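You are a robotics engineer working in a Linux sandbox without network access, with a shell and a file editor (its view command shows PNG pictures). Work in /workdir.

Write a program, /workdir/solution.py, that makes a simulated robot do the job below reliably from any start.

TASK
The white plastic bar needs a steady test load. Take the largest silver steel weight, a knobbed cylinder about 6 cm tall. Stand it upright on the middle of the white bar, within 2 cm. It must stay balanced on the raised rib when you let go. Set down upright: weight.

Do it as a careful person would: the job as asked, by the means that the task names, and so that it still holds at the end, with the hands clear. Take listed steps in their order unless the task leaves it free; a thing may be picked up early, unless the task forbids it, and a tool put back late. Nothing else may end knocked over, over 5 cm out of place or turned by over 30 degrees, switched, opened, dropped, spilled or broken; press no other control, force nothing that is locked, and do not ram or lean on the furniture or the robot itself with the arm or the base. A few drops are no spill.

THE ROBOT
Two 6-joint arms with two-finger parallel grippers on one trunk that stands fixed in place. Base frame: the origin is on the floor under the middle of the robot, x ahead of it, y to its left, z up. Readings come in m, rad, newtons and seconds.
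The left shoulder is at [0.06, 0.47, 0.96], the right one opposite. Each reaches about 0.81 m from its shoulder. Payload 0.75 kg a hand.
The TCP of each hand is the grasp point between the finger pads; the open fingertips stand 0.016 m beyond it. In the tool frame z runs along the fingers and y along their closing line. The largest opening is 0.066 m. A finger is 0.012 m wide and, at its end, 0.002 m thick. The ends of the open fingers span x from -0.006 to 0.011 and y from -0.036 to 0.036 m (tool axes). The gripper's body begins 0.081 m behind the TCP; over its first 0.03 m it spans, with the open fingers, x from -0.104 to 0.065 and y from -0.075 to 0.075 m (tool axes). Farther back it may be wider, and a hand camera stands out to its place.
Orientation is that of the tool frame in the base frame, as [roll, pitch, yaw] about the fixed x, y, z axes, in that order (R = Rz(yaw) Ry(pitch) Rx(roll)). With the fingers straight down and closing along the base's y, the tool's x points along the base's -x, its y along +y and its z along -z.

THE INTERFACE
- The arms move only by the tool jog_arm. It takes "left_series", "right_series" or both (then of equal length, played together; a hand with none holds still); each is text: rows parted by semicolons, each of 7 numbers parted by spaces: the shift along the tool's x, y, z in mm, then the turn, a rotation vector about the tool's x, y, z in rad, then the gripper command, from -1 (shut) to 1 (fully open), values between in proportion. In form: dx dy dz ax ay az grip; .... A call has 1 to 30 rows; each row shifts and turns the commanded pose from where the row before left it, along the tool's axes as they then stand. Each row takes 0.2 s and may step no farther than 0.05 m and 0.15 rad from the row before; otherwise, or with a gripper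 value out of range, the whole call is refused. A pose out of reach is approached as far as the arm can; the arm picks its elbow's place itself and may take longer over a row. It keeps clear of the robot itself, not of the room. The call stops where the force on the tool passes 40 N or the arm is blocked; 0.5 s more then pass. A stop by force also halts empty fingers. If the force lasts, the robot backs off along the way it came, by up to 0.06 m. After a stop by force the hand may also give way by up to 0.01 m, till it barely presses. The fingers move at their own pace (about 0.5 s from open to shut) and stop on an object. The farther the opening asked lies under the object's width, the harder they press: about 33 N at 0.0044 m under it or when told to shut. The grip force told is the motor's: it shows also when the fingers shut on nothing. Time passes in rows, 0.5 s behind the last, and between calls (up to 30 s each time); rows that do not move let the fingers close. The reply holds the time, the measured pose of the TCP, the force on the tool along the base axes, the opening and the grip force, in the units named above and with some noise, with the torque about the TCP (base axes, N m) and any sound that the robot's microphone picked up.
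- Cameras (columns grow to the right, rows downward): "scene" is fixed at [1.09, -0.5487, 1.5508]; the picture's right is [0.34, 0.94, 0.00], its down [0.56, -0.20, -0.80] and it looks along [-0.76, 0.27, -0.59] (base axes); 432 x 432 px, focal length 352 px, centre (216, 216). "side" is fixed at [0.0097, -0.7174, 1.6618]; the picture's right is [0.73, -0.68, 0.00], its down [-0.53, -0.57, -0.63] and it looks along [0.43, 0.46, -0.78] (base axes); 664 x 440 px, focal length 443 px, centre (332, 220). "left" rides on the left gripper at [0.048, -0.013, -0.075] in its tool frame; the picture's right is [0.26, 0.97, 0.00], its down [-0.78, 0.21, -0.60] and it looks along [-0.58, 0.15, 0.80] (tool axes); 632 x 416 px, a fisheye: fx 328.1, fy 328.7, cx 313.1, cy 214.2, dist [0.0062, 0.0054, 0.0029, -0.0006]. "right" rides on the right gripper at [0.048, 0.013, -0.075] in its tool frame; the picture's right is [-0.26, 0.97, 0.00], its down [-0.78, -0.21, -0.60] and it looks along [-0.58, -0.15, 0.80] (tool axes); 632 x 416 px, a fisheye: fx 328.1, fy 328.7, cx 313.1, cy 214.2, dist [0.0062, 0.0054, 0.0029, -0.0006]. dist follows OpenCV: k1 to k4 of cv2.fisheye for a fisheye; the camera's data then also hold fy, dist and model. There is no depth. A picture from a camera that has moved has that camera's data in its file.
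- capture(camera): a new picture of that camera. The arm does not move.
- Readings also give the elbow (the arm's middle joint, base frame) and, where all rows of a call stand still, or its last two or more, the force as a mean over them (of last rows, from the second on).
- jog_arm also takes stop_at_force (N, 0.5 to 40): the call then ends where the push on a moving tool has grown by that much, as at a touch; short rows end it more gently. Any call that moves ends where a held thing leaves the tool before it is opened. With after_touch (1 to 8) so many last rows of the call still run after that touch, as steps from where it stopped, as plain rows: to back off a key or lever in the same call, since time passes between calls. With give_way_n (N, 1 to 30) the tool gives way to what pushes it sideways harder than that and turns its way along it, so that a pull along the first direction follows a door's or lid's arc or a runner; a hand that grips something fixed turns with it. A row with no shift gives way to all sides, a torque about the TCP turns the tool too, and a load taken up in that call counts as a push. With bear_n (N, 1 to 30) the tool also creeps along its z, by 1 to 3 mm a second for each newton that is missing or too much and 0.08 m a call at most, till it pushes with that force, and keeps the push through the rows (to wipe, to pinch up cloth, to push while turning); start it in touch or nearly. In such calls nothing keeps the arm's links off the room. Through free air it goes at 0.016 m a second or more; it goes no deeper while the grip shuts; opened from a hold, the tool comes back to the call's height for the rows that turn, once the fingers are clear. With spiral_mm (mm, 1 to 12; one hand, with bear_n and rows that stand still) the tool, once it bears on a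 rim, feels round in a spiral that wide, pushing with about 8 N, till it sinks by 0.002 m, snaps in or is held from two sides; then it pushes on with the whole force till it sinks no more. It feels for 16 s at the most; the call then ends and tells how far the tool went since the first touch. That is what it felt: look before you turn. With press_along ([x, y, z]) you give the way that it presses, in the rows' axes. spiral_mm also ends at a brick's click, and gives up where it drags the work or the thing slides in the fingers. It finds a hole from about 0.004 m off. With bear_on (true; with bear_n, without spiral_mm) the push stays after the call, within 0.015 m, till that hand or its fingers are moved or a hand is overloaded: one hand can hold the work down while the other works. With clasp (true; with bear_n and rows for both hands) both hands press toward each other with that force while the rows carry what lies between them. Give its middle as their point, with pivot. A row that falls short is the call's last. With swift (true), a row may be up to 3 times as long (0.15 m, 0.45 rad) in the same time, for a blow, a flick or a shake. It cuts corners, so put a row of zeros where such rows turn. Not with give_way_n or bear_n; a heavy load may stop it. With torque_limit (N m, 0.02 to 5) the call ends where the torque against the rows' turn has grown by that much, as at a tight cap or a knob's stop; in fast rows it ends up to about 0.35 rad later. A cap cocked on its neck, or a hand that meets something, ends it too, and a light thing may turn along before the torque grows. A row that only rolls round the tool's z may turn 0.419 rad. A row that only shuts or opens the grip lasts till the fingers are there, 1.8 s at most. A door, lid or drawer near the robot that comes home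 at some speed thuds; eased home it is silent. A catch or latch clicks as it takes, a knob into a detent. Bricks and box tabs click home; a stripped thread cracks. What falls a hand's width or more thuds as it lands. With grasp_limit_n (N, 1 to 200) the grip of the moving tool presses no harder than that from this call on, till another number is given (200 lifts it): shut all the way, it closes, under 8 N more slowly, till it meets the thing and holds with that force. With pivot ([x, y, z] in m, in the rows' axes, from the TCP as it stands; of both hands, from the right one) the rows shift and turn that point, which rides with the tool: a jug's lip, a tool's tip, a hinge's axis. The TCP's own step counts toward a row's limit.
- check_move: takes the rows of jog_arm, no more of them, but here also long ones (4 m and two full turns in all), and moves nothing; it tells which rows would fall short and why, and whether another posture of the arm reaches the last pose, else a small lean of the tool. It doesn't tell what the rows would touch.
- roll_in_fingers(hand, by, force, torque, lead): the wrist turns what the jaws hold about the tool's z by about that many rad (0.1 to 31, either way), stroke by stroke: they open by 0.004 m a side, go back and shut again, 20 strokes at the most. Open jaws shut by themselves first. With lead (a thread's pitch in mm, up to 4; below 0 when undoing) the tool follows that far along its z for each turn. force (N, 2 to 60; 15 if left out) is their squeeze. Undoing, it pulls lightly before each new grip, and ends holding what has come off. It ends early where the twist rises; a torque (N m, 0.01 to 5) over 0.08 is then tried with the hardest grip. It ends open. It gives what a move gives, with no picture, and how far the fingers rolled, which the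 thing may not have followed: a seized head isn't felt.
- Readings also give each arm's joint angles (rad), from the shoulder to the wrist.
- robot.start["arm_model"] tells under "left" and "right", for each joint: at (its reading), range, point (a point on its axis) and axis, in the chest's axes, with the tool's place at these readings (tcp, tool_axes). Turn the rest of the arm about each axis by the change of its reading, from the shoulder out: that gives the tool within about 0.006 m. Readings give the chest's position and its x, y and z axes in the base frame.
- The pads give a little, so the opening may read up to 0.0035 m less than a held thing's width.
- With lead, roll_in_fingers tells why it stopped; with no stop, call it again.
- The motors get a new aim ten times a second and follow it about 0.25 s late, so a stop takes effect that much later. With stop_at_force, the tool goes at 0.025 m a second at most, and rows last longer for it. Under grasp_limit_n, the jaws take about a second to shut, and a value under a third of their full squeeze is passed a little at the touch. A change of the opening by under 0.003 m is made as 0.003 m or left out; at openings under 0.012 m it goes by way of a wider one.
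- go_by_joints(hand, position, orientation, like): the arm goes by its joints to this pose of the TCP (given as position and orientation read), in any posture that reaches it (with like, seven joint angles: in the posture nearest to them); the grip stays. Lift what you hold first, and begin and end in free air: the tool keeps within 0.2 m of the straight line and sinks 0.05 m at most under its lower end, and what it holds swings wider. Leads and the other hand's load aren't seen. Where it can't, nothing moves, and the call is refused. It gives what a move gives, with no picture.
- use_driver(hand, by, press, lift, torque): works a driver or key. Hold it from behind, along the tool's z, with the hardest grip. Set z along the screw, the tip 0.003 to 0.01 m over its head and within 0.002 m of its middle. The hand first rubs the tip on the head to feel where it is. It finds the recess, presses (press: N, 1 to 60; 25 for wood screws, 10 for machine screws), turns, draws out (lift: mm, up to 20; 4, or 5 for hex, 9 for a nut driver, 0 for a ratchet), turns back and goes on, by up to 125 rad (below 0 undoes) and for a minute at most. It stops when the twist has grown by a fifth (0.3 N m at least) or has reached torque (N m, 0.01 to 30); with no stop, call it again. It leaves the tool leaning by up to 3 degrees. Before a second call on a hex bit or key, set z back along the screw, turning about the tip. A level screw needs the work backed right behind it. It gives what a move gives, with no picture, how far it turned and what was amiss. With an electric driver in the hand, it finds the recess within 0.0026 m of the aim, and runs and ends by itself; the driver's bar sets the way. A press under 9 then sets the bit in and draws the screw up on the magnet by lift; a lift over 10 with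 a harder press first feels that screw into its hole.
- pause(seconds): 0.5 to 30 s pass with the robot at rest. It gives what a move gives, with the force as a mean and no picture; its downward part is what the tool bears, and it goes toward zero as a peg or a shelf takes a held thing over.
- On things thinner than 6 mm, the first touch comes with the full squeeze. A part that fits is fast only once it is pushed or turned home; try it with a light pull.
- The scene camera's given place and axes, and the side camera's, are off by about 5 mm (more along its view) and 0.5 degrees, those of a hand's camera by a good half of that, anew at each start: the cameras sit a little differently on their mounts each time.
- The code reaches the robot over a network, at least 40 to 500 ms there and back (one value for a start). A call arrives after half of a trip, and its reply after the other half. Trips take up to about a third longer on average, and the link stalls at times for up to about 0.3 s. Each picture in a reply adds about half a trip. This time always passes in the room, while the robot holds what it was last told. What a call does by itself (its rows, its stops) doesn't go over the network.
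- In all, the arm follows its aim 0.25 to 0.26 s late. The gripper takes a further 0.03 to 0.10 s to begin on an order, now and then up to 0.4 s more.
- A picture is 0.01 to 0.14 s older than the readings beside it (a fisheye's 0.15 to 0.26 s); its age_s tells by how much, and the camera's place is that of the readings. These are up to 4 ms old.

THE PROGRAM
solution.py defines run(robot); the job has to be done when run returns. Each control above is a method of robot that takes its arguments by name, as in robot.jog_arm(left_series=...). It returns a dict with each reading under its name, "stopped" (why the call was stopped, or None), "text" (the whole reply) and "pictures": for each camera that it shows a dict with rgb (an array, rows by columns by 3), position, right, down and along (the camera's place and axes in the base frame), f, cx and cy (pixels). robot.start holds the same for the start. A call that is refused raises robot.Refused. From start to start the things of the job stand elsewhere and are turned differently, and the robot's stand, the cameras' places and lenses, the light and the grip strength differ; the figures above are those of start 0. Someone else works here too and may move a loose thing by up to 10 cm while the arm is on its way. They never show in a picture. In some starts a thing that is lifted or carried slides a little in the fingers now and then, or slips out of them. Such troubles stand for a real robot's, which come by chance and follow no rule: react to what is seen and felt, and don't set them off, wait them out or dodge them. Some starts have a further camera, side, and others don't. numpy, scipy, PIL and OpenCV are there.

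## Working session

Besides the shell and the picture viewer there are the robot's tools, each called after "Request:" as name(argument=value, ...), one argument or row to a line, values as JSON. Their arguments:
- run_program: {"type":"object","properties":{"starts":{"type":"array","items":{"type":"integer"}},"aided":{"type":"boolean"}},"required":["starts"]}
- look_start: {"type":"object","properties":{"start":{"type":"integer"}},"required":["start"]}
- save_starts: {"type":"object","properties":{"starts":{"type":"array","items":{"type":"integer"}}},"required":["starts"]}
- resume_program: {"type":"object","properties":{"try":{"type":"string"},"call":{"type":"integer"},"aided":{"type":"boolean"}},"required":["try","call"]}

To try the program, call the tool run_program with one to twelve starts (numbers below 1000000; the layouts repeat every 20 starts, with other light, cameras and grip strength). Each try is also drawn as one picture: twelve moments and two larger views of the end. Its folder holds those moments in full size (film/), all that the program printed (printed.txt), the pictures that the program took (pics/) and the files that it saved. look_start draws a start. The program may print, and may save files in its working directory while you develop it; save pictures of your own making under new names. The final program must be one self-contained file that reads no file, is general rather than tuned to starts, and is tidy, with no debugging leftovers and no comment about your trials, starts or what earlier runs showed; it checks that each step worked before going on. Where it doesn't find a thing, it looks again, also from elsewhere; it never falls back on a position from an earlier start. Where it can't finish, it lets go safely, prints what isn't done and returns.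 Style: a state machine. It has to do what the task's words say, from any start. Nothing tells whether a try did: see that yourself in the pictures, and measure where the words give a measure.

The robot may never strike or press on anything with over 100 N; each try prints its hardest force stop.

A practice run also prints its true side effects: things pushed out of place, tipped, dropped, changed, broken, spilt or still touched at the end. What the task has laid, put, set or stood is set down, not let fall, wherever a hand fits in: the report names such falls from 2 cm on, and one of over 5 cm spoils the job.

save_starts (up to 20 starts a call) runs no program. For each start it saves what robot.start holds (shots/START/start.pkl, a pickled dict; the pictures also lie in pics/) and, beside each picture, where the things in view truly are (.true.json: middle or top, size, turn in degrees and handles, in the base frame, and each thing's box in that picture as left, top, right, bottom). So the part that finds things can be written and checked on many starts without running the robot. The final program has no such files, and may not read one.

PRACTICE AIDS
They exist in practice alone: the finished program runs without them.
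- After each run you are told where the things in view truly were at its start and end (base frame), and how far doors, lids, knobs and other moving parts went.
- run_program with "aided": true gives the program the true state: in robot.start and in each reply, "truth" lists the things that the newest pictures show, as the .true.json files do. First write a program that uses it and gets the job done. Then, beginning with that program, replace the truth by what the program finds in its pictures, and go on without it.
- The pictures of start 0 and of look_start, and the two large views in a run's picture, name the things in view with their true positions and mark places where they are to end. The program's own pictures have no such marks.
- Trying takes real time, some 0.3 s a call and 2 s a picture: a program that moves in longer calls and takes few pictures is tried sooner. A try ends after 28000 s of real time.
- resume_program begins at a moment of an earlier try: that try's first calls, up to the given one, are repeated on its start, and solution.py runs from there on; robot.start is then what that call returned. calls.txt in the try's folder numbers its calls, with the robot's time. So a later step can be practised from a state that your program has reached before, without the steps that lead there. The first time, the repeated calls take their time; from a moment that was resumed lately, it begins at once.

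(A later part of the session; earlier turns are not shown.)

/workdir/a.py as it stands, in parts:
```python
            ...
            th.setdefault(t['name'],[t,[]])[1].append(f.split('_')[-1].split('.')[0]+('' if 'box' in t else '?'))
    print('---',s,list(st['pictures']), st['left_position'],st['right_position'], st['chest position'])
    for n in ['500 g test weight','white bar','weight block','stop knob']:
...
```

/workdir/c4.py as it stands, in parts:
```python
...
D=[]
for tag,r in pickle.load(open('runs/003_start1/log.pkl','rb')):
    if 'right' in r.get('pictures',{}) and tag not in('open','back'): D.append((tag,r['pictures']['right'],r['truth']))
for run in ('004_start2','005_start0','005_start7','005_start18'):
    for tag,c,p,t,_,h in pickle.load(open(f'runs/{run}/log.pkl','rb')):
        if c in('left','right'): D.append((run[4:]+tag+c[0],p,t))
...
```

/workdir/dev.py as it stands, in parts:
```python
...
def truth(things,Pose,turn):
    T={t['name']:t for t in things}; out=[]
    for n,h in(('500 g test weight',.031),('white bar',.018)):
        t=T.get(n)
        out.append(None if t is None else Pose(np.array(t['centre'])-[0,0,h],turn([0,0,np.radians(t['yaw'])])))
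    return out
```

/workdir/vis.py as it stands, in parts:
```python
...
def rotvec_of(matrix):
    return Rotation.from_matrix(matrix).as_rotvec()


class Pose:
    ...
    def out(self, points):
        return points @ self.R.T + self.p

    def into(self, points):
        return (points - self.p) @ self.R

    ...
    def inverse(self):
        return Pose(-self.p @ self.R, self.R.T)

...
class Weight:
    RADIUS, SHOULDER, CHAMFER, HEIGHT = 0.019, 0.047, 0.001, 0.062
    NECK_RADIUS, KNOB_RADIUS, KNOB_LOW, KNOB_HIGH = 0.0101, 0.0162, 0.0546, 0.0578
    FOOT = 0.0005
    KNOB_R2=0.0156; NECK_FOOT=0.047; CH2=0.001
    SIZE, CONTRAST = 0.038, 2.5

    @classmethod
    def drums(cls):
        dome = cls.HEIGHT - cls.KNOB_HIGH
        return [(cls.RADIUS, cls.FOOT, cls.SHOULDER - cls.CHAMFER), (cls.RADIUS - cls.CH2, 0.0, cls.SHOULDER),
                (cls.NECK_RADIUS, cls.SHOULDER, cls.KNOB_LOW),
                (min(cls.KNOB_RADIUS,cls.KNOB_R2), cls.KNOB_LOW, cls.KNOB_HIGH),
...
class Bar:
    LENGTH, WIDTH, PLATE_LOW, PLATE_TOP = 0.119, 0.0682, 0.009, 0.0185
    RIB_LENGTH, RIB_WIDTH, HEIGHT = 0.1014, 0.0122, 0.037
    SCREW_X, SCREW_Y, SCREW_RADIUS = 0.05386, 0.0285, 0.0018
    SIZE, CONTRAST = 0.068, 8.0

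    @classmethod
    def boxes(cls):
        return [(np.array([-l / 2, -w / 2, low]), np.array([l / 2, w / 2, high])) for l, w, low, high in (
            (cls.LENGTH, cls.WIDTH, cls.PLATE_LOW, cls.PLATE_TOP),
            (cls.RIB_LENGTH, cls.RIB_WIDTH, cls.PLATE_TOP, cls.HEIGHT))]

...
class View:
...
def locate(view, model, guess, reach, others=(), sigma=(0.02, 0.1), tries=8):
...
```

```bash
cd /workdir; python3 - <<'E'
s=open('vis.py').read()
s=s.replace("0.019, 0.047, 0.001, 0.062","0.019, 0.048, 0.001, 0.062").replace("0.0101, 0.0162, 0.0546, 0.0578","0.01025, 0.0167, 0.0559, 0.0593").replace("KNOB_R2=0.0156; NECK_FOOT=0.047","KNOB_R2=0.0161; NECK_FOOT=0.048")
s=s.replace("0.119, 0.0682, 0.009, 0.0185","0.119, 0.0675, 0.0092, 0.0187").replace("0.1014, 0.0122, 0.037","0.1016, 0.012, 0.037").replace("0.05386, 0.0285, 0.0018","0.0543, 0.0285, 0.002")
open('vis.py','w').write(s)
E
cat > c5.py <<'E'
from vis import *; from dev import *
S=[[(tag,r['pictures']['right'],r['truth']) for tag,r in pickle.load(open('runs/003_start1/log.pkl','rb')) if 'right' in r.get('pictures',{}) and tag not in('open','back')]]
for run in ('004_start2','005_start18'):
    S.append([(tag,p,t) for tag,c,p,t,_,h in pickle.load(open(f'runs/{run}/log.pkl','rb')) if c==h])
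for D in S:
    k=[d[0] for d in D].index('lift'); bp=None; print()
    for tag,p,t in D[k:]:
        v=View(p); w,b=truth(t,Pose,turn)
        fw=locate(v,Weight,w if bp is None or tag=='back' else v.camera@wc,.02 if bp is None or tag=='back' else .004,sigma=(.02,.1)); o=[(Weight,fw[0])]; wc=v.camera.inverse()@fw[0]
        if bp is None or bm<.4: fb=locate(v,Bar,b,.035,o,tries=12)
        else: fb=locate(v,Bar,bp,.015 if tag in('mid','over') else .005,o,sigma=(.01,.02))
        bp=fb[0]; bm=fb[1]
        rel=bp.into(fw[0].out(np.array([0,0,.031]))); tr=b.into(w.p+[0,0,.031]); ax=fw[0].R[:,2]@bp.R
        tilt=[x for x in t if x['name'].startswith('500')][0]['tilt']
        print('%-6s'%tag,'err',((rel-tr)*1000).round(1),'tilt',np.degrees(ax[:2]).round(1),tilt,np.round(fw[1:],2),np.round(fb[1:],2),'bar',((bp.p-b.p)*1000).round(1),np.degrees(rotvec_of(bp.R@b.R.T)).round(1))
E
python3 c5.py
```

```text
lift   err [-3.4  3.  11.9] tilt [1.9 1.8] 3 [0.37 1.  ] [0.83 1.  ] bar [-19.4   5.2 -19.7] [-3.9 -1.8  4.9]
over   err [ 8.8  4.5 32. ] tilt [ 3.8 -1.6] 3 [0.32 1.  ] [0.45 0.31] bar [ -0.3  19.3 -28.6] [-3.1 -1.2  4. ]
down0  err [13.8  4.2 41.9] tilt [-1.8  2.8] 3 [0.37 1.  ] [0.49 0.37] bar [  5.6  29.9 -37.2] [-3.4 -2.3  4.2]
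down1  err [ 6.2 12.2 39.3] tilt [-1.2  3.6] 3 [0.43 1.  ] [0.49 0.41] bar [  4.9  30.  -35.3] [-3.8 -3.   4. ]
down2  err [ 0.5 16.5 37. ] tilt [-2.   2.8] 3 [0.43 1.  ] [0.47 0.42] bar [  4.   29.1 -33.9] [-3.9 -3.5  3.9]
down3  err [-1.3 19.7 34.2] tilt [-0.1  4.5] 3 [0.46 1.  ] [0.44 0.48] bar [  2.7  27.6 -30.6] [-4.4 -4.   3.7]
down4  err [-4.6 22.2 28.3] tilt [-0.4  4.5] 3 [0.43 1.  ] [0.36 0.52] bar [ -0.5  23.3 -25.4] [-4.8 -4.4  3.5]
down5  err [-35.4  21.7  20.1] tilt [-4.6  3.8] 3 [0.44 1.  ] [0.31 0.52] bar [ -1.6   7.2 -16.7] [ 0.9 -2.5  0.9]
down6  err [-32.7 -11.   26.1] tilt [-6.3  4.7] 3 [0.35 1.  ] [0.27 0.79] bar [ 31.2   9.5 -21.7] [ 4.  -2.1  2.8]
down7  err [-30.7  24.   15.7] tilt [-5.6  4.8] 3 [0.4 1. ] [0.31 0.56] bar [ -2.4   6.1 -12.8] [ 2.5 -3.6  1.4]

lift   err [-1.7  0.2 -0.1] tilt [-0.7  0.7] 1 [0.67 1.  ] [0.78 1.  ] bar [-13.6 -12.8 -19.9] [-4.5 -0.4  5.2]
mid    err [-0.7  0.8 -0.5] tilt [ 0.8 -0.6] 1 [0.68 1.  ] [0.92 0.85] bar [  0.8 -15.  -10.9] [-4.8 -1.2  4.7]
over   err [0.1 0.5 0.4] tilt [ 1.1 -0.2] 1 [0.69 1.  ] [0.85 0.44] bar [  8.8 -14.7  -5.4] [-4.8 -1.5  4.2]
down0  err [-0.   0.5  1.3] tilt [ 1.2 -0.3] 1 [0.68 1.  ] [0.81 0.53] bar [  7.7 -14.2  -6.4] [-5.1 -1.5  4.1]
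down1  err [-0.5  0.7 -0.2] tilt [ 0.9 -0.3] 1 [0.68 1.  ] [0.82 0.63] bar [  7.6 -12.6  -5.4] [-4.7 -1.5  4.3]
down2  err [-0.3  0.2  0.5] tilt [ 1.2 -0.5] 1 [0.68 1.  ] [0.81 0.61] bar [  7.6 -12.6  -5.4] [-4.8 -1.6  4.3]
down3  err [0.2 0.7 0.4] tilt [ 1.2 -0.5] 1 [0.66 1.  ] [0.81 0.65] bar [  7.5 -12.5  -5.7] [-4.8 -1.5  4.3]
down4  err [-0.2 -0.  -0.1] tilt [ 1.3 -0.5] 1 [0.64 1.  ] [0.79 0.65] bar [  7.5 -12.3  -5.5] [-4.8 -1.5  4.3]
down5  err [-0.4  0.6 -0. ] tilt [ 1.4 -0.6] 1 [0.64 1.  ] [0.81 0.69] bar [  6.9 -11.7  -5.7] [-4.9 -1.5  4.3]
down6  err [-0.2  0.8  0.2] tilt [ 1.3 -0.4] 1 [0.62 1.  ] [0.8 0.7] bar [  7.1 -11.6  -5.7] [-4.8 -1.5  4.3]
set    err [0.  0.4 0. ] tilt [0.4 0.7] 1 [0.63 1.  ] [0.79 0.69] bar [  7.2 -11.6  -5.7] [-4.7 -1.6  4.4]
loose  err [-0.2 -0.1  0.1] tilt [ 0.2 -0.3] 0 [0.65 1.  ] [0.81 0.67] bar [  7.2 -11.7  -5.8] [-4.6 -1.6  4.5]
open   err [-0.5 -0.  -0. ] tilt [-0.  -0.2] 0 [0.64 1.  ] [0.81 0.67] bar [  7.2 -11.6  -5.7] [-4.5 -1.6  4.5]
back   err [-0.4  0.4 -0.4] tilt [ 0.4 -0.2] 0 [0.72 1.  ] [0.92 1.  ] bar [  2.6 -11.6  -8.9] [-4.7 -1.5  4.7]

lift   err [-25.2  32.7  -9. ] tilt [-0.5 -0.9] 2 [0.32 1.  ] [0.18 0.02] bar [-32.  -26.8   8.4] [ 0.2 -0.   0. ]
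mid    err [ 0.2  1.  -0.2] tilt [0.6 1. ] 1 [0.56 1.  ] [0.81 0.38] bar [0.8 3.9 3.4] [ 1.6 -0.5 -2. ]
over   err [ 0.1  1.  -0.5] tilt [0.1 0.7] 1 [0.57 1.  ] [0.65 0.6 ] bar [-2.3  4.1  0.6] [ 1.6 -0.4 -2. ]
down0  err [-0.2  1.2 -0.4] tilt [-0.6 -0.2] 0 [0.6 1. ] [0.66 0.57] bar [-2.2  4.1  0.4] [ 1.7 -0.4 -1.9]
down1  err [ 0.1  0.4 -0.6] tilt [-1.5 -1.1] 2 [0.58 1.  ] [0.69 0.54] bar [-2.3  4.   0.3] [ 1.7 -0.5 -1.9]
down2  err [-0.4  1.2  0.2] tilt [-1.7 -1.3] 2 [0.59 1.  ] [0.64 0.61] bar [-2.5  3.9  0.4] [ 1.7 -0.5 -2. ]
down3  err [0.6 0.9 0.2] tilt [-1.5 -1.3] 2 [0.57 1.  ] [0.65 0.65] bar [-2.5  3.6  0.2] [ 1.6 -0.4 -2. ]
down4  err [-0.1  0.5  0.3] tilt [-1.4 -1.2] 2 [0.56 1.  ] [0.67 0.66] bar [-2.4  3.3  0. ] [ 1.6 -0.4 -2.1]
down5  err [ 0.6  1.  -0. ] tilt [-1.4 -1.3] 2 [0.56 1.  ] [0.65 0.68] bar [-2.8  3.1  0.3] [ 1.5 -0.5 -2.1]
down6  err [0.  0.9 0.4] tilt [-1.4 -1.3] 2 [0.53 1.  ] [0.67 0.68] bar [-2.8  3.1  0.3] [ 1.5 -0.4 -2.1]
down7  err [-0.3  0.2  0.3] tilt [-1.6 -1.4] 2 [0.54 1.  ] [0.66 0.68] bar [-2.6  3.   0.4] [ 1.5 -0.4 -2.1]
set    err [-0.   1.1 -0.3] tilt [-0.1  0.7] 1 [0.54 1.  ] [0.63 0.67] bar [-2.3  3.   0.2] [ 1.6 -0.5 -2.1]
loose  err [ 0.2  0.8 -0.3] tilt [ 0.1 -0.1] 0 [0.53 1.  ] [0.64 0.68] bar [-2.6  3.1  0.1] [ 1.5 -0.4 -2.1]
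open   err [ 0.2  0.8 -0.3] tilt [0. 0.] 0 [0.58 1.  ] [0.68 0.69] bar [-2.5  3.   0.4] [ 1.5 -0.4 -2.1]
back   err [ 1.1  2.2 -1.4] tilt [-0.1 -0. ] 0 [0.56 1.  ] [0.75 1.  ] bar [-4.1  3.1 -0.1] [ 1.6 -0.5 -2.1]
```

```bash
cd /workdir; cat > vis.py <<'E'
import cv2
import numpy as np
from scipy.spatial.transform import Rotation

UP = np.array([0.0, 0.0, 1.0])
BENCH_Z = 0.80                              # height of the bench top; the fits allow for some centimetres
WORK_AREA = ((0.20, 0.85), (-0.75, 0.75))   # x and y range in which things are sought


# ---------------------------------------------------------------- geometry

def unit(v):
    return v / np.maximum(np.linalg.norm(v, axis=-1, keepdims=True), 1e-12)


def turn(rotvec):
    return Rotation.from_rotvec(rotvec).as_matrix()


def rotvec_of(matrix):
    return Rotation.from_matrix(matrix).as_rotvec()


def angle_between(a, b):
    return float(np.arccos(np.clip(unit(a) @ unit(b), -1, 1)))


def swing(a, b):
    """The smallest rotation that takes direction a to direction b."""
    return turn(unit(np.cross(a, b)) * angle_between(a, b))


def ring(radius, z, count, phase=0.0):
    """Points on a level circle, and the circle's direction at each."""
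    t = phase + np.arange(count) * 2 * np.pi / max(count, 1)
    return np.c_[radius * np.cos(t), radius * np.sin(t), np.full(count, z)], np.c_[-np.sin(t), np.cos(t), 0 * t]


def slab(start, way, low, high):
    """Where rays enter and leave the range from low to high."""
    way = np.where(np.abs(way) < 1e-9, 1e-9, way)
    a, b = (low - start) / way, (high - start) / way
    return np.minimum(a, b), np.maximum(a, b)


class Pose:
    """A frame: its origin p and its axes, the columns of R."""

    def __init__(self, p, R=None):
        self.p = np.array(p, float)
        self.R = np.eye(3) if R is None else np.array(R, float)

    @property
    def axis(self):
        return self.R[:, 2]

    def out(self, points):
        return points @ self.R.T + self.p

    def into(self, points):
        return (points - self.p) @ self.R

    def __matmul__(self, other):
        return Pose(self.out(other.p), self.R @ other.R)

    def inverse(self):
        return Pose(-self.p @ self.R, self.R.T)

    def shifted(self, by):
        return Pose(self.p + by, self.R)

    def turned(self, matrix, about):
        return Pose(about + matrix @ (self.p - about), matrix @ self.R)


# ---------------------------------------------------------------- the two things
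# Each has its origin in the middle of its underside and z upward.

class Weight:
    """The large knobbed cylinder."""

    RADIUS, HEIGHT = 0.019, 0.062
    SIZE, CONTRAST, MIDDLE = 0.038, 2.5, np.array([0.0, 0.0, 0.03])
    RIMS = ((0.019, 0.0005), (0.019, 0.047), (0.018, 0.048), (0.01025, 0.048),
            (0.0161, 0.0559), (0.0167, 0.0593))                                      # radius, height
    WALLS = ((0.019, 0.0005, 0.047), (0.01025, 0.048, 0.0559), (0.0163, 0.0559, 0.0593))  # radius, from, to
    SOLIDS = WALLS + ((0.018, 0.0, 0.048), (0.0117, 0.0593, 0.0607))

    @classmethod
    def hides(cls, points, eye, margin):
        way = eye - points
        a = (way[:, :2] ** 2).sum(1) + 1e-12
        b = (points[:, :2] * way[:, :2]).sum(1)
        hidden = np.zeros(len(points), bool)
        for radius, low, high in cls.SOLIDS:
            half = np.sqrt(np.maximum(b * b - a * ((points[:, :2] ** 2).sum(1) - (radius + margin) ** 2), 0))
            near, far = slab(points[:, 2], way[:, 2], low - margin, high + margin)
            hidden |= np.maximum(np.maximum(near, (-b - half) / a), 0) < np.minimum(far, (-b + half) / a)
        return hidden

    @classmethod
    def edges(cls, eye, spacing):
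        facing = np.arctan2(eye[1], eye[0])
        parts = [ring(radius, z, int(2 * np.pi * radius / spacing), facing) for radius, z in cls.RIMS]
        for radius, low, high in cls.WALLS:
            limb = np.arccos(min(1.0, radius / max(np.hypot(eye[0], eye[1]), 1e-6)))
            z = np.arange(low + spacing / 2, high, spacing)[:, None]
            for t in (facing - limb, facing + limb):
                parts.append((ring(radius, 0.0, 1, t)[0] + z * UP, np.tile(UP, (len(z), 1))))
        return np.vstack([p for p, _ in parts]), np.vstack([w for _, w in parts])

    @classmethod
    def colour_match(cls, view, pose, others):
        """Near 1 where the surface is plain grey, as steel that mirrors a grey room is."""
        skin = np.vstack([ring(cls.RADIUS, z, 16)[0] for z in (0.008, 0.018, 0.028, 0.038)]
                         + [ring(radius, 0.062, 8)[0] for radius in (0.005, 0.011)])
        colours = view.colours(cls, pose, skin, others)
        if len(colours) < 8:
            return 0.0
        tint = np.ptp(colours / view.cast, axis=1) / (colours.mean(1) + 25)
        return float(np.clip(1.6 - 4.0 * tint.mean(), 0, 1))


class Bar:
    """The white bar: a plate on four black screws, with a rib along x."""

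    HEIGHT, RIB_HALF_WIDTH = 0.037, 0.006
    SIZE, CONTRAST, MIDDLE = 0.068, 8.0, np.array([0.0, 0.0, 0.02])
    SOLIDS = np.array([[[-0.0595, -0.03375, 0.0092], [0.0595, 0.03375, 0.0187]],
                       [[-0.0508, -RIB_HALF_WIDTH, 0.0187], [0.0508, RIB_HALF_WIDTH, HEIGHT]]])
    SCREWS = np.array([[i * 0.0543, j * 0.0285, 0.0187] for i in (-1, 1) for j in (-1, 1)])

    @classmethod
    def hides(cls, points, eye, margin):
        hidden = np.zeros(len(points), bool)
        for low, high in cls.SOLIDS:
            near, far = slab(points, eye - points, low - margin, high + margin)
            hidden |= np.maximum(near.max(1), 0) < far.min(1)
        return hidden

    @classmethod
    def edges(cls, eye, spacing):
        head, around = ring(0.002, 0.0, int(np.clip(0.025 / spacing, 2, 10)))
        parts = [(screw + head, around) for screw in cls.SCREWS]
        for low, high in cls.SOLIDS:
            for axis in range(3):
                count = max(1, int((high[axis] - low[axis]) / spacing))
                along = low[axis] + (np.arange(count) + 0.5) / count * (high[axis] - low[axis])
                for one, other in ((low, low), (low, high), (high, low), (high, high)):
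                    line = np.empty((count, 3))
                    line[:, axis], line[:, axis - 1], line[:, axis - 2] = along, one[axis - 1], other[axis - 2]
                    parts.append((line, np.tile(np.eye(3)[axis], (count, 1))))
        return np.vstack([p for p, _ in parts]), np.vstack([w for _, w in parts])

    @classmethod
    def colour_match(cls, view, pose, others):
        """Near 1 where the upper faces are white all over."""
        xs = np.linspace(-0.046, 0.046, 9)
        skin = np.array([[x, y, 0.019] for x in xs for y in (-0.029, -0.018, 0.018, 0.029)]
                        + [[x, 0.0, cls.HEIGHT] for x in xs])
        colours = view.colours(cls, pose, skin, others)
        if len(colours) < 5:
            return 0.0
        light = (colours / view.cast).min(1)
        return float(np.mean(light > max(0.55 * np.percentile(light, 90), 100)))


# ---------------------------------------------------------------- pictures

class View:
    """One picture with its camera."""

    PAD = 120

    def __init__(self, picture):
        self.rgb = picture["rgb"].astype(np.float32)
        axes = np.c_[picture["right"], picture["down"], picture["along"]]
        self.camera = Pose(picture["position"], Rotation.from_matrix(axes).as_matrix())
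        self.focal = np.array([picture["f"], picture.get("fy", picture["f"])])
        self.centre = np.array([picture["cx"], picture["cy"]]) - 0.5
        self.dist = list(picture["dist"]) if picture.get("model") == "fisheye" else None
        self.grey = cv2.GaussianBlur(self.rgb.mean(2), (0, 0), 0.6)
        usual = np.median(self.rgb[::4, ::4].reshape(-1, 3), axis=0) + 1
        self.cast = usual / usual.mean()
        self.free = np.zeros(self.grey.shape, np.uint8)
        self.free[3:-3, 3:-3] = 1
        self.fields = {}

    def mask_fingers(self, tool, opening):
        """Leaves out the pixels that the hand's own fingers cover."""
        for side in (-1, 1):
            tip, root = ([[x, side * (opening / 2 + y), z] for x in xs for y in (0.0005, thick)]
                         for xs, thick, z in (((-0.005, 0.007), 0.003, 0.016), ((-0.025, 0.02), 0.035, -0.05)))
            sections = [np.array(tip) * (1 - t) + np.array(root) * t for t in np.linspace(0, 1, 6)]
            for pair in zip(sections, sections[1:]):
                pixels = np.round(self.project(tool.out(np.vstack(pair)))).astype(np.int32)
                cv2.fillConvexPoly(self.free, cv2.convexHull(pixels), 0)

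    def project(self, points):
        q = self.camera.into(points)
        if self.dist is None:
            return q[..., :2] / np.maximum(q[..., 2:], 1e-3) * self.focal + self.centre
        off = np.maximum(np.hypot(q[..., 0], q[..., 1]), 1e-9)
        angle = np.minimum(np.arctan2(off, q[..., 2]), 1.6)
        bent = angle * np.polyval(self.dist[::-1] + [1.0], angle * angle)
        return q[..., :2] * (bent / off)[..., None] * self.focal + self.centre

    def rays(self, pixels):
        xy = (pixels - self.centre) / self.focal
        if self.dist is None:
            return unit(np.c_[xy, np.ones(len(xy))]) @ self.camera.R.T
        angle = bent = np.maximum(np.linalg.norm(xy, axis=1), 1e-9)
        for _ in range(5):
            angle = bent / np.polyval(self.dist[::-1] + [1.0], angle * angle)
        return np.c_[xy * (np.sin(angle) / bent)[:, None], np.cos(angle)] @ self.camera.R.T

    def pixel_size(self, point):
        return max(np.linalg.norm(point - self.camera.p), 0.05) / self.focal[0]

    @staticmethod
    def sample(image, pixels, mode=cv2.INTER_LINEAR):
        shape = pixels.shape[:-1] + image.shape[2:]
        if not pixels.size:
            return np.zeros(shape, image.dtype)
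        return cv2.remap(image, pixels.reshape(len(pixels), -1, 2).astype(np.float32), None, mode).reshape(shape)

    def sees(self, pixels):
        return self.sample(self.free, pixels, cv2.INTER_NEAREST) > 0

    def unhidden(self, model, pose, points, others):
        shown = ~model.hides(points, pose.into(self.camera.p), -0.0003)
        for other, place in others:
            shown &= ~other.hides(place.into(pose.out(points)), place.into(self.camera.p), 0.001)
        return shown

    def colours(self, model, pose, points, others):
        pixels = self.project(pose.out(points[self.unhidden(model, pose, points, others)]))
        return self.sample(self.rgb, pixels[self.sees(pixels)])

    def outline(self, model, pose, spacing=4.0, others=()):
        """The model's visible edge points, their pixels, and the direction across the edge at each."""
        points, ways = model.edges(pose.into(self.camera.p), spacing * self.pixel_size(pose.p))
        shown = self.unhidden(model, pose, points, others)
        points, ways = pose.out(points[shown]), ways[shown] @ pose.R.T
        pixels = self.project(points)
        along = self.project(points + 1e-4 * ways) - pixels
        return points, pixels, unit(along[:, ::-1] * [-1, 1])

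    def field(self, shrink, contrast):
        """The edge directions of the shrunk picture as doubled angles, so that their sign doesn't count."""
        if (shrink, contrast) not in self.fields:
            grey = cv2.GaussianBlur(self.grey, (0, 0), 0.5 * shrink)[::shrink, ::shrink]
            gx, gy = (cv2.Sobel(grey, cv2.CV_32F, *order, scale=1 / 8) for order in ((1, 0), (0, 1)))
            gain = self.free[::shrink, ::shrink] / (gx * gx + gy * gy + contrast ** 2)
            both = np.dstack([(gx * gx - gy * gy) * gain, 2 * gx * gy * gain])
            self.fields[shrink, contrast] = np.pad(both, ((self.PAD,) * 2, (self.PAD,) * 2, (0, 0)))
        return self.fields[shrink, contrast]

    def nearest_edges(self, pixels, normals, reach):
        """For each outline pixel: how far off the likeliest edge lies, and how clear it is (0 to 1)."""
        steps = np.arange(-np.ceil(2 * reach) - 2, np.ceil(2 * reach) + 2.1, 0.5)
        across = pixels[:, None] + steps[:, None] * normals[:, None]
        along = (normals[:, ::-1] * [-1, 1])[:, None]
        profile = sum(self.sample(self.grey, across + k * along) for k in (-1.5, 0.0, 1.5)) / 3
        slope = np.abs(profile[:, 2:] - profile[:, :-2])
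        before, here, after = slope[:, :-2], slope[:, 1:-1], slope[:, 2:]
        offset = steps[2:-2] + 0.25 * (after - before) / np.maximum(2 * here - before - after, 1e-3)
        clearness = here ** 2 / (here ** 2 + 9.0) * ((here >= before) & (here > after))
        merit = clearness * here ** 0.3 * np.exp(-0.5 * (offset / reach) ** 2)
        best = np.arange(len(pixels)), merit.argmax(1)
        return np.clip(offset[best], -3 * reach, 3 * reach), clearness[best]


# ---------------------------------------------------------------- finding things in a picture

class Match:
    """A pose of a model, how well the picture bears it out (0 to 1), and the share of it that is in view."""

    def __init__(self, pose, score=0.0, seen=0.0):
        self.pose, self.score, self.seen = pose, score, seen


def best_of(matches, fallback=None):
    return max(matches, key=lambda m: m.score, default=Match(fallback))


def fit(view, model, pose, anchor, slack, others=()):
    """Pulls the model's outline onto the picture's edges. The pose is tied to anchor by slack (m, rad)."""
    stiffness = np.repeat(np.array(slack, float) ** -2, 3)
    for reach in (4, 3, 2, 2, 1.5, 1, 1):
        points, pixels, normals = view.outline(model, pose, others=others)
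        seen = view.sees(pixels)
        if seen.sum() < 12:
            return Match(pose)
        points, pixels, normals = points[seen], pixels[seen], normals[seen]
        offset, clearness = view.nearest_edges(pixels, normals, reach)
        middle = pose.out(model.MIDDLE)
        motions = np.array([np.broadcast_to(a, points.shape) for a in np.eye(3)]
                           + [np.cross(a, points - middle) for a in np.eye(3)])
        jacobian = ((view.project(points + 1e-5 * motions) - pixels) * normals).sum(2).T / 1e-5
        strayed = np.r_[middle - anchor.out(model.MIDDLE), rotvec_of(pose.R @ anchor.R.T)]
        step = np.zeros(6)
        for _ in range(4):
            trust = clearness / (1 + ((offset - jacobian @ step) / (0.6 * reach)) ** 2) ** 2
            step = np.linalg.solve(jacobian.T @ (jacobian * trust[:, None]) + np.diag(stiffness),
                                   jacobian.T @ (trust * offset) - stiffness * strayed)
        pose = pose.turned(turn(step[3:]), middle).shifted(step[:3])
    on_edges = np.sum(clearness * np.exp(-0.5 * ((offset - jacobian @ step) / 0.7) ** 2)) / (len(offset) + 6)
    return Match(pose, float(on_edges) * model.colour_match(view, pose, others), float(seen.mean()))


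def slide(view, model, pose, reach, others=(), peaks=2):
    """Slides the model's outline over the picture by up to reach (m) and gives the best places."""
    pixel = view.pixel_size(pose.p)
    shrink = int(np.clip(round(model.SIZE / pixel / 35), 1, 6))
    span = int(np.clip(reach / pixel / shrink, 2, view.PAD // 2 - 1))
    _, pixels, normals = view.outline(model, pose, 2.5 * shrink, others)
    field = view.field(shrink, model.CONTRAST)
    cells = np.round(pixels / shrink).astype(int) + view.PAD - span
    inside = ((cells >= 0) & (cells + 2 * span < field.shape[1::-1])).all(1)
    seen = view.sees(pixels)
    if seen.sum() < 8:
        return []
    cells, (nx, ny) = cells[inside], normals[inside].T
    windows = np.lib.stride_tricks.sliding_window_view(field, (2 * span + 1, 2 * span + 1), (0, 1))
    score = np.einsum("nk,nkij->ij", np.c_[nx * nx - ny * ny, 2 * nx * ny].astype(np.float32),
                      windows[cells[:, 1], cells[:, 0]]) / len(pixels)
    rows, columns = np.nonzero(score >= cv2.dilate(score, np.ones((3, 3))))
    middle = pixels[seen].mean(0)
    found = []
    for k in np.argsort(-score[rows, columns])[:peaks]:
        before, after = view.rays(np.array([middle, middle + shrink * (np.array([columns[k], rows[k]]) - span)]))
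        moved = pose.turned(swing(before, after), view.camera.p)
        found.append(Match(Pose(moved.p, pose.R), float(score[rows[k], columns[k]])))
    return found


def distinct(matches, apart, count):
    """The best matches that lie some way apart from each other."""
    kept = []
    for match in sorted(matches, key=lambda m: -m.score):
        if all(np.linalg.norm(match.pose.p - k.pose.p) + 0.05 * np.linalg.norm(match.pose.R - k.pose.R) > apart
               for k in kept):
            kept.append(match)
            if len(kept) == count:
                break
    return kept


def track(view, model, guess, reach, lean, others=()):
    """Finds a thing that is known to about reach (m) and lean (rad)."""
    middle = guess.out(model.MIDDLE)
    sight, depth = unit(middle - view.camera.p), np.linalg.norm(middle - view.camera.p)
    slack = (reach, lean)
    leans = [np.zeros(3)] + ([s * lean * a for a in np.eye(3) for s in (-1, 1)] if lean > 0.03 else [])
    depths = np.linspace(-reach, reach, 2 * int(np.ceil(reach / (0.04 * depth))) + 1)
    rough = [m for d in depths for r in leans
             for m in slide(view, model, guess.turned(turn(r), middle).shifted(d * sight), reach, others)]
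    rough = [m for r in distinct(rough, 0.002, 8) for m in slide(view, model, r.pose, 0.0, others, 1)]
    best = best_of(fit(view, model, pose, guess, slack, others) for pose in [guess] + [m.pose for m in rough])
    dice = np.random.default_rng(0)
    for _ in range(8):
        shaken = best.pose.turned(turn(dice.normal(0, min(lean, 0.03), 3)), best.pose.out(model.MIDDLE))
        shaken = shaken.shifted(dice.normal(0, 3 * view.pixel_size(middle), 3))
        best = best_of([best, fit(view, model, shaken, guess, slack, others)])
    return best


def bench_spots(view, step, z):
    """Points of a grid over the bench that the picture shows from above."""
    (x0, x1), (y0, y1) = WORK_AREA
    spots = np.array([[x, y, z] for x in np.arange(x0, x1, step) for y in np.arange(y0, y1, step)])
    pixels = view.project(spots + 0.03 * UP)
    height, width = view.grey.shape
    shown = ((pixels > 0) & (pixels < [width, height])).all(1)
    return spots[shown & (unit(view.camera.p - spots)[:, 2] > 0.2)]


def onto_level(view, model, pose, z):
    """The pose moved along the line of sight until its origin lies at height z."""
    sight = pose.out(model.MIDDLE) - view.camera.p
    return pose.shifted(sight * (z - pose.p[2]) / min(sight[2], -1e-3))


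def seek(view, model, seeds, reach, count=10):
    """Tries the model near each seed pose and gives the fitted matches, best first."""
    on_hand = view.dist is not None
    rough = []
    for seed in seeds:
        for match in slide(view, model, seed, reach):
            match.pose = onto_level(view, model, match.pose, seed.p[2])
            if np.linalg.norm(match.pose.p - seed.p) < 1.5 * reach:
                rough.append(match)
    slack = (0.015, 0.07) if on_hand else (0.005, 0.015)
    fits = [fit(view, model, m.pose, m.pose, slack) for m in distinct(rough, 0.012, 2 * count)]
    fits = distinct([m for m in fits if m.seen > 0.5], 0.03, count)
    if on_hand:
        fits = [track(view, model, m.pose, 0.012, 0.06) for m in fits[:3]]
    return sorted(fits, key=lambda m: -m.score)


def levels(view):
    """Heights at which the bench may seem to lie: a hand's camera is less sure of its pose."""
    return [BENCH_Z] if view.dist is None else [BENCH_Z - 0.018, BENCH_Z, BENCH_Z + 0.018]


def seek_weight(view):
    return seek(view, Weight, [Pose(spot) for z in levels(view) for spot in bench_spots(view, 0.045, z)], 0.035)


def seek_bar(view):
    """Tries the bar, turned every way, on each white patch of about its size."""
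    light = cv2.GaussianBlur((view.rgb / view.cast).min(2), (0, 0), 1.0)
    patches = []
    for level in (110, 150, 190):
        _, _, stats, middles = cv2.connectedComponentsWithStats((light > level).astype(np.uint8))
        for area, ray in zip(stats[1:, cv2.CC_STAT_AREA], view.rays(middles[1:])):
            if ray[2] < -0.2:
                spot = view.camera.p + ray * (BENCH_Z + 0.02 - view.camera.p[2]) / ray[2]
                size = area * view.pixel_size(spot) ** 2 / (0.008 * -ray[2] + 0.002)
                within = all(low < c < high for c, (low, high) in zip(spot, WORK_AREA))
                if within and 0.3 < size < 2.0 and all(np.linalg.norm(spot - p) > 0.015 for p in patches):
                    patches.append(spot)
    seeds = [onto_level(view, Bar, Pose(spot - Bar.MIDDLE, turn(yaw * UP)), z)
             for spot in patches for z in levels(view) for yaw in np.arange(18) * np.pi / 18]
    return seek(view, Bar, seeds, 0.025)
E
cat > d1.py <<'E'
from vis import *; from dev import *
import sys,time
from multiprocessing import Pool
cv2.setNumThreads(1)
def one(a):
    s,c=a
    st=pickle.load(open(f'shots/{s}/start.pkl','rb')); p=st['pictures'][c]
    th=json.load(open(f'shots/{s}/pics/000_{c}.true.json'))['things']; w,b=truth(th,Pose,turn)
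    box={t['name']:'box' in t for t in th}
    v=View(p); t0=time.time()
    if c in('left','right'): v.mask_fingers(Pose(st[c+'_position'],Rotation.from_euler('xyz',st[c+'_orientation']).as_matrix()),st[c+'_grip_width'])
    out=[s,c]
    for f,tr,n in((seek_weight,w,'500 g test weight'),(seek_bar,b,'white bar')):
        M=f(v); d=[np.linalg.norm(m.pose.p-tr.p) for m in M]
        good=[(m.score,x) for m,x in zip(M,d) if x<.045]; bad=[(m.score,m.pose.p.round(2)) for m,x in zip(M,d) if x>=.045]
        out.append((box[n],good[0] if good else (0,0),bad[0] if bad else (0,None)))
    return out+[time.time()-t0]
if __name__=='__main__':
    cams=sys.argv[3].split(',')
    R=Pool(2).map(one,[(s,c) for s in range(int(sys.argv[1]),int(sys.argv[2])) for c in cams])
    for c in cams:
        Q=[r for r in R if r[1]==c]; print(c,'time',round(np.mean([r[4] for r in Q]),1))
        for k,n in((2,'weight'),(3,'bar')):
            print('  ',n,'true low:',sorted([(round(r[k][1][0],2),r[0]) for r in Q if r[k][0]])[:9],'med',np.median([r[k][1][0] for r in Q if r[k][0]]).round(2),'maxerr',round(max(r[k][1][1] for r in Q),3))
            print('  ',n,'false high:',[(round(r[k][2][0],2),r[0],r[k][2][1].tolist()) for r in sorted(Q,key=lambda r:-r[k][2][0])[:4] if r[k][2][1] is not None])
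E
export OMP_NUM_THREADS=1 OPENBLAS_NUM_THREADS=1; time python3 d1.py 0 40 scene,side,left,right
```

```text
scene time 0.9
   weight true low: [(0.45, 13), (0.53, 28), (0.55, 11), (0.56, 0), (0.61, 2), (0.64, 20), (0.64, 26), (0.64, 27), (0.64, 35)] med 0.67 maxerr 0.019
   weight false high: [(0.62, 17, [0.61, -0.3, 0.8]), (0.58, 0, [0.72, -0.41, 0.8]), (0.57, 13, [0.67, -0.36, 0.8]), (0.56, 28, [0.67, -0.2, 0.8])]
   bar true low: [(0.62, 0), (0.67, 13), (0.69, 27), (0.7, 11), (0.74, 2), (0.74, 28), (0.75, 37), (0.76, 21), (0.77, 7)] med 0.82 maxerr 0.02
   bar false high: [(0.5, 1, [0.56, -0.31, 0.8]), (0.49, 35, [0.55, -0.26, 0.8]), (0.46, 17, [0.59, -0.34, 0.8]), (0.44, 16, [0.55, -0.38, 0.8])]
side time 1.1
   weight true low: [(0.53, 0), (0.53, 25), (0.61, 3), (0.61, 29), (0.63, 35), (0.64, 28), (0.64, 30), (0.65, 2), (0.65, 13)] med 0.68 maxerr 0.01
   weight false high: [(0.64, 11, [0.74, -0.35, 0.8]), (0.63, 38, [0.63, -0.3, 0.8]), (0.61, 15, [0.61, -0.35, 0.8]), (0.61, 39, [0.61, -0.4, 0.8])]
   bar true low: [(0.7, 0), (0.71, 12), (0.75, 38), (0.76, 25), (0.77, 2), (0.77, 3), (0.77, 13), (0.77, 15), (0.77, 16)] med 0.82 maxerr 0.011
   bar false high: [(0.58, 30, [0.55, 0.74, 0.8]), (0.52, 11, [0.74, -0.54, 0.8]), (0.51, 0, [0.73, -0.61, 0.8]), (0.49, 34, [0.65, 0.64, 0.8])]
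left time 4.0
   weight true low: [(0, 5), (0, 8), (0, 10), (0, 11), (0, 12), (0, 21), (0, 31), (0, 32), (0, 33)] med 0.5 maxerr 0.03
   weight false high: [(0.52, 20, [0.84, 0.47, 0.78]), (0.5, 9, [0.74, 0.4, 0.78]), (0.49, 33, [0.87, 0.49, 0.82]), (0.49, 31, [0.79, 0.36, 0.83])]
   bar true low: [(0, 11), (0.48, 31), (0.65, 18), (0.7, 30), (0.73, 17), (0.74, 33), (0.75, 10), (0.77, 15), (0.77, 37)] med 0.82 maxerr 0.035
   bar false high: [(0.83, 11, [0.51, 0.08, 0.8]), (0.78, 31, [0.52, 0.09, 0.79]), (0.68, 34, [0.61, -0.04, 0.76]), (0.63, 14, [0.62, -0.04, 0.77])]
right time 3.7
   weight true low: [(0, 11), (0, 34), (0.46, 22), (0.46, 24), (0.47, 36), (0.48, 32), (0.49, 19), (0.49, 20), (0.5, 21)] med 0.58 maxerr 0.039
   weight false high: [(0.56, 8, [0.7, -0.28, 0.8]), (0.56, 17, [0.64, -0.31, 0.79]), (0.56, 1, [0.71, -0.31, 0.78]), (0.55, 26, [0.67, -0.05, 0.81])]
   bar true low: [(0, 1), (0, 2), (0, 9), (0, 10), (0, 12), (0, 14), (0, 15), (0, 17), (0, 19)] med 0.0 maxerr 0.032
   bar false high: [(0.63, 11, [0.77, -0.54, 0.8]), (0.62, 39, [0.64, -0.38, 0.79]), (0.61, 9, [0.66, -0.34, 0.83]), (0.58, 8, [0.77, -0.39, 0.79])]
real	3m16.057s
user	6m20.213s
sys	0m0.602s
```

```bash
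cd /workdir; python3 - <<'E'
s=open('vis.py').read()
s=s.replace('''    rough = []
    for seed in seeds:''','''    bench = bench_grey(view)
    rough = []
    for seed in seeds:''')
s=s.replace('''                rough.append(match)
''','''                match.score *= stands_out(view, model, match.pose, bench)
                rough.append(match)
''')
s=s.replace('''    fits = distinct([m for m in fits if m.seen > 0.5], 0.03, count)
    if on_hand:
        fits = [track(view, model, m.pose, 0.012, 0.06) for m in fits[:3]]
    return sorted(fits, key=lambda m: -m.score)
''','''    if on_hand:
        fits = [track(view, model, m.pose, 0.012, 0.06) for m in distinct(fits, 0.03, 3)]
    for match in fits:
        match.score *= stands_out(view, model, match.pose, bench)
    return distinct([m for m in fits if m.seen > 0.5], 0.03, count)
''')
s=s.replace('''def seek(view''','''def bench_grey(view):
    """The brightness of the bare bench in this picture."""
    pixels = view.project(bench_spots(view, 0.02, BENCH_Z))
    greys = view.sample(view.grey, pixels[view.sees(pixels)])
    return float(np.median(greys if len(greys) else view.grey))


def stands_out(view, model, pose, bench):
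    """Near 1 for a thing that has bare bench around it and a top that is brighter than the bench."""
    around, top = (view.colours(model, pose, points, ()).mean(1) for points in (model.AROUND, model.TOP))
    if len(around) < 6 or len(top) < 3:
        return 0.0
    bare = np.mean((np.abs(around - np.median(around)) < 0.3 * bench) & (around < 1.9 * bench))
    brighter = np.percentile(top, 70) / max(np.median(around), 10)
    view.dbg=(bare,brighter,np.median(around)/bench)
    return float(np.clip(0.3 + bare, 0, 1) * np.clip(brighter / model.BRIGHTER, 0, 1))


def seek(view''',1)
s=s.replace('''(0.0117, 0.0593, 0.0607))
''','''(0.0117, 0.0593, 0.0607))
    TOP = np.vstack([ring(radius, HEIGHT, 8)[0] for radius in (0.005, 0.011)])
    AROUND = np.vstack([ring(radius, 0.0, 20)[0] for radius in (0.028, 0.038)])
    BRIGHTER = 1.5
''')
s=s.replace('''(0.008, 0.018, 0.028, 0.038)]
                         + [ring(radius, 0.062, 8)[0] for radius in (0.005, 0.011)])''','''(0.008, 0.018, 0.028, 0.038)] + [cls.TOP])''')
s=s.replace('''for j in (-1, 1)])

''','''for j in (-1, 1)])
    TOP = np.array([[x, y, z] for x in np.linspace(-0.046, 0.046, 9) for y, z in (
        (-0.029, 0.019), (-0.018, 0.019), (0.0, 0.037), (0.018, 0.019), (0.029, 0.019))])
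    AROUND = ring(1.0, 0.0, 32)[0] * [0.092, 0.066, 0.0]
    BRIGHTER = 2.4

''',1)
a=s.index("        xs = np.linspace(-0.046"); b=s.index("        if len(colours) < 5")
s=s[:a]+"        colours = view.colours(cls, pose, cls.TOP, others)\n"+s[b:]
open('vis.py','w').write(s)
s=open('d1.py').read()
s=s.replace("        out.append((box[n],good[0] if good else (0,0),bad[0] if bad else (0,None)))","""        g=[m for m,x in zip(M,d) if x<.045]; v.dbg=None
        if g: stands_out(v,Weight if tr is w else Bar,g[0].pose,bench_grey(v))
        out.append((box[n],good[0] if good else (0,0),bad[0] if bad else (0,None),v.dbg))""")
s+="            print('     dbg',np.percentile([r[k][3] for r in Q if r[k][3]],[0,5,50,100],axis=0).T.round(2).tolist())\n"
open('d1.py','w').write(s)
E
export OMP_NUM_THREADS=1 OPENBLAS_NUM_THREADS=1; time python3 d1.py 0 40 scene,side,right
```

```text
Traceback (most recent call last):
  File "/workdir/d1.py", line 1, in <module>
    from vis import *; from dev import *
    ^^^^^^^^^^^^^^^^^
  File "/workdir/vis.py", line 79, in <module>
    class Weight:
  File "/workdir/vis.py", line 88, in Weight
    TOP = np.vstack([ring(radius, HEIGHT, 8)[0] for radius in (0.005, 0.011)])
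                                  ^^^^^^
NameError: name 'HEIGHT' is not defined

real	0m0.316s
user	0m0.254s
sys	0m0.035s
```

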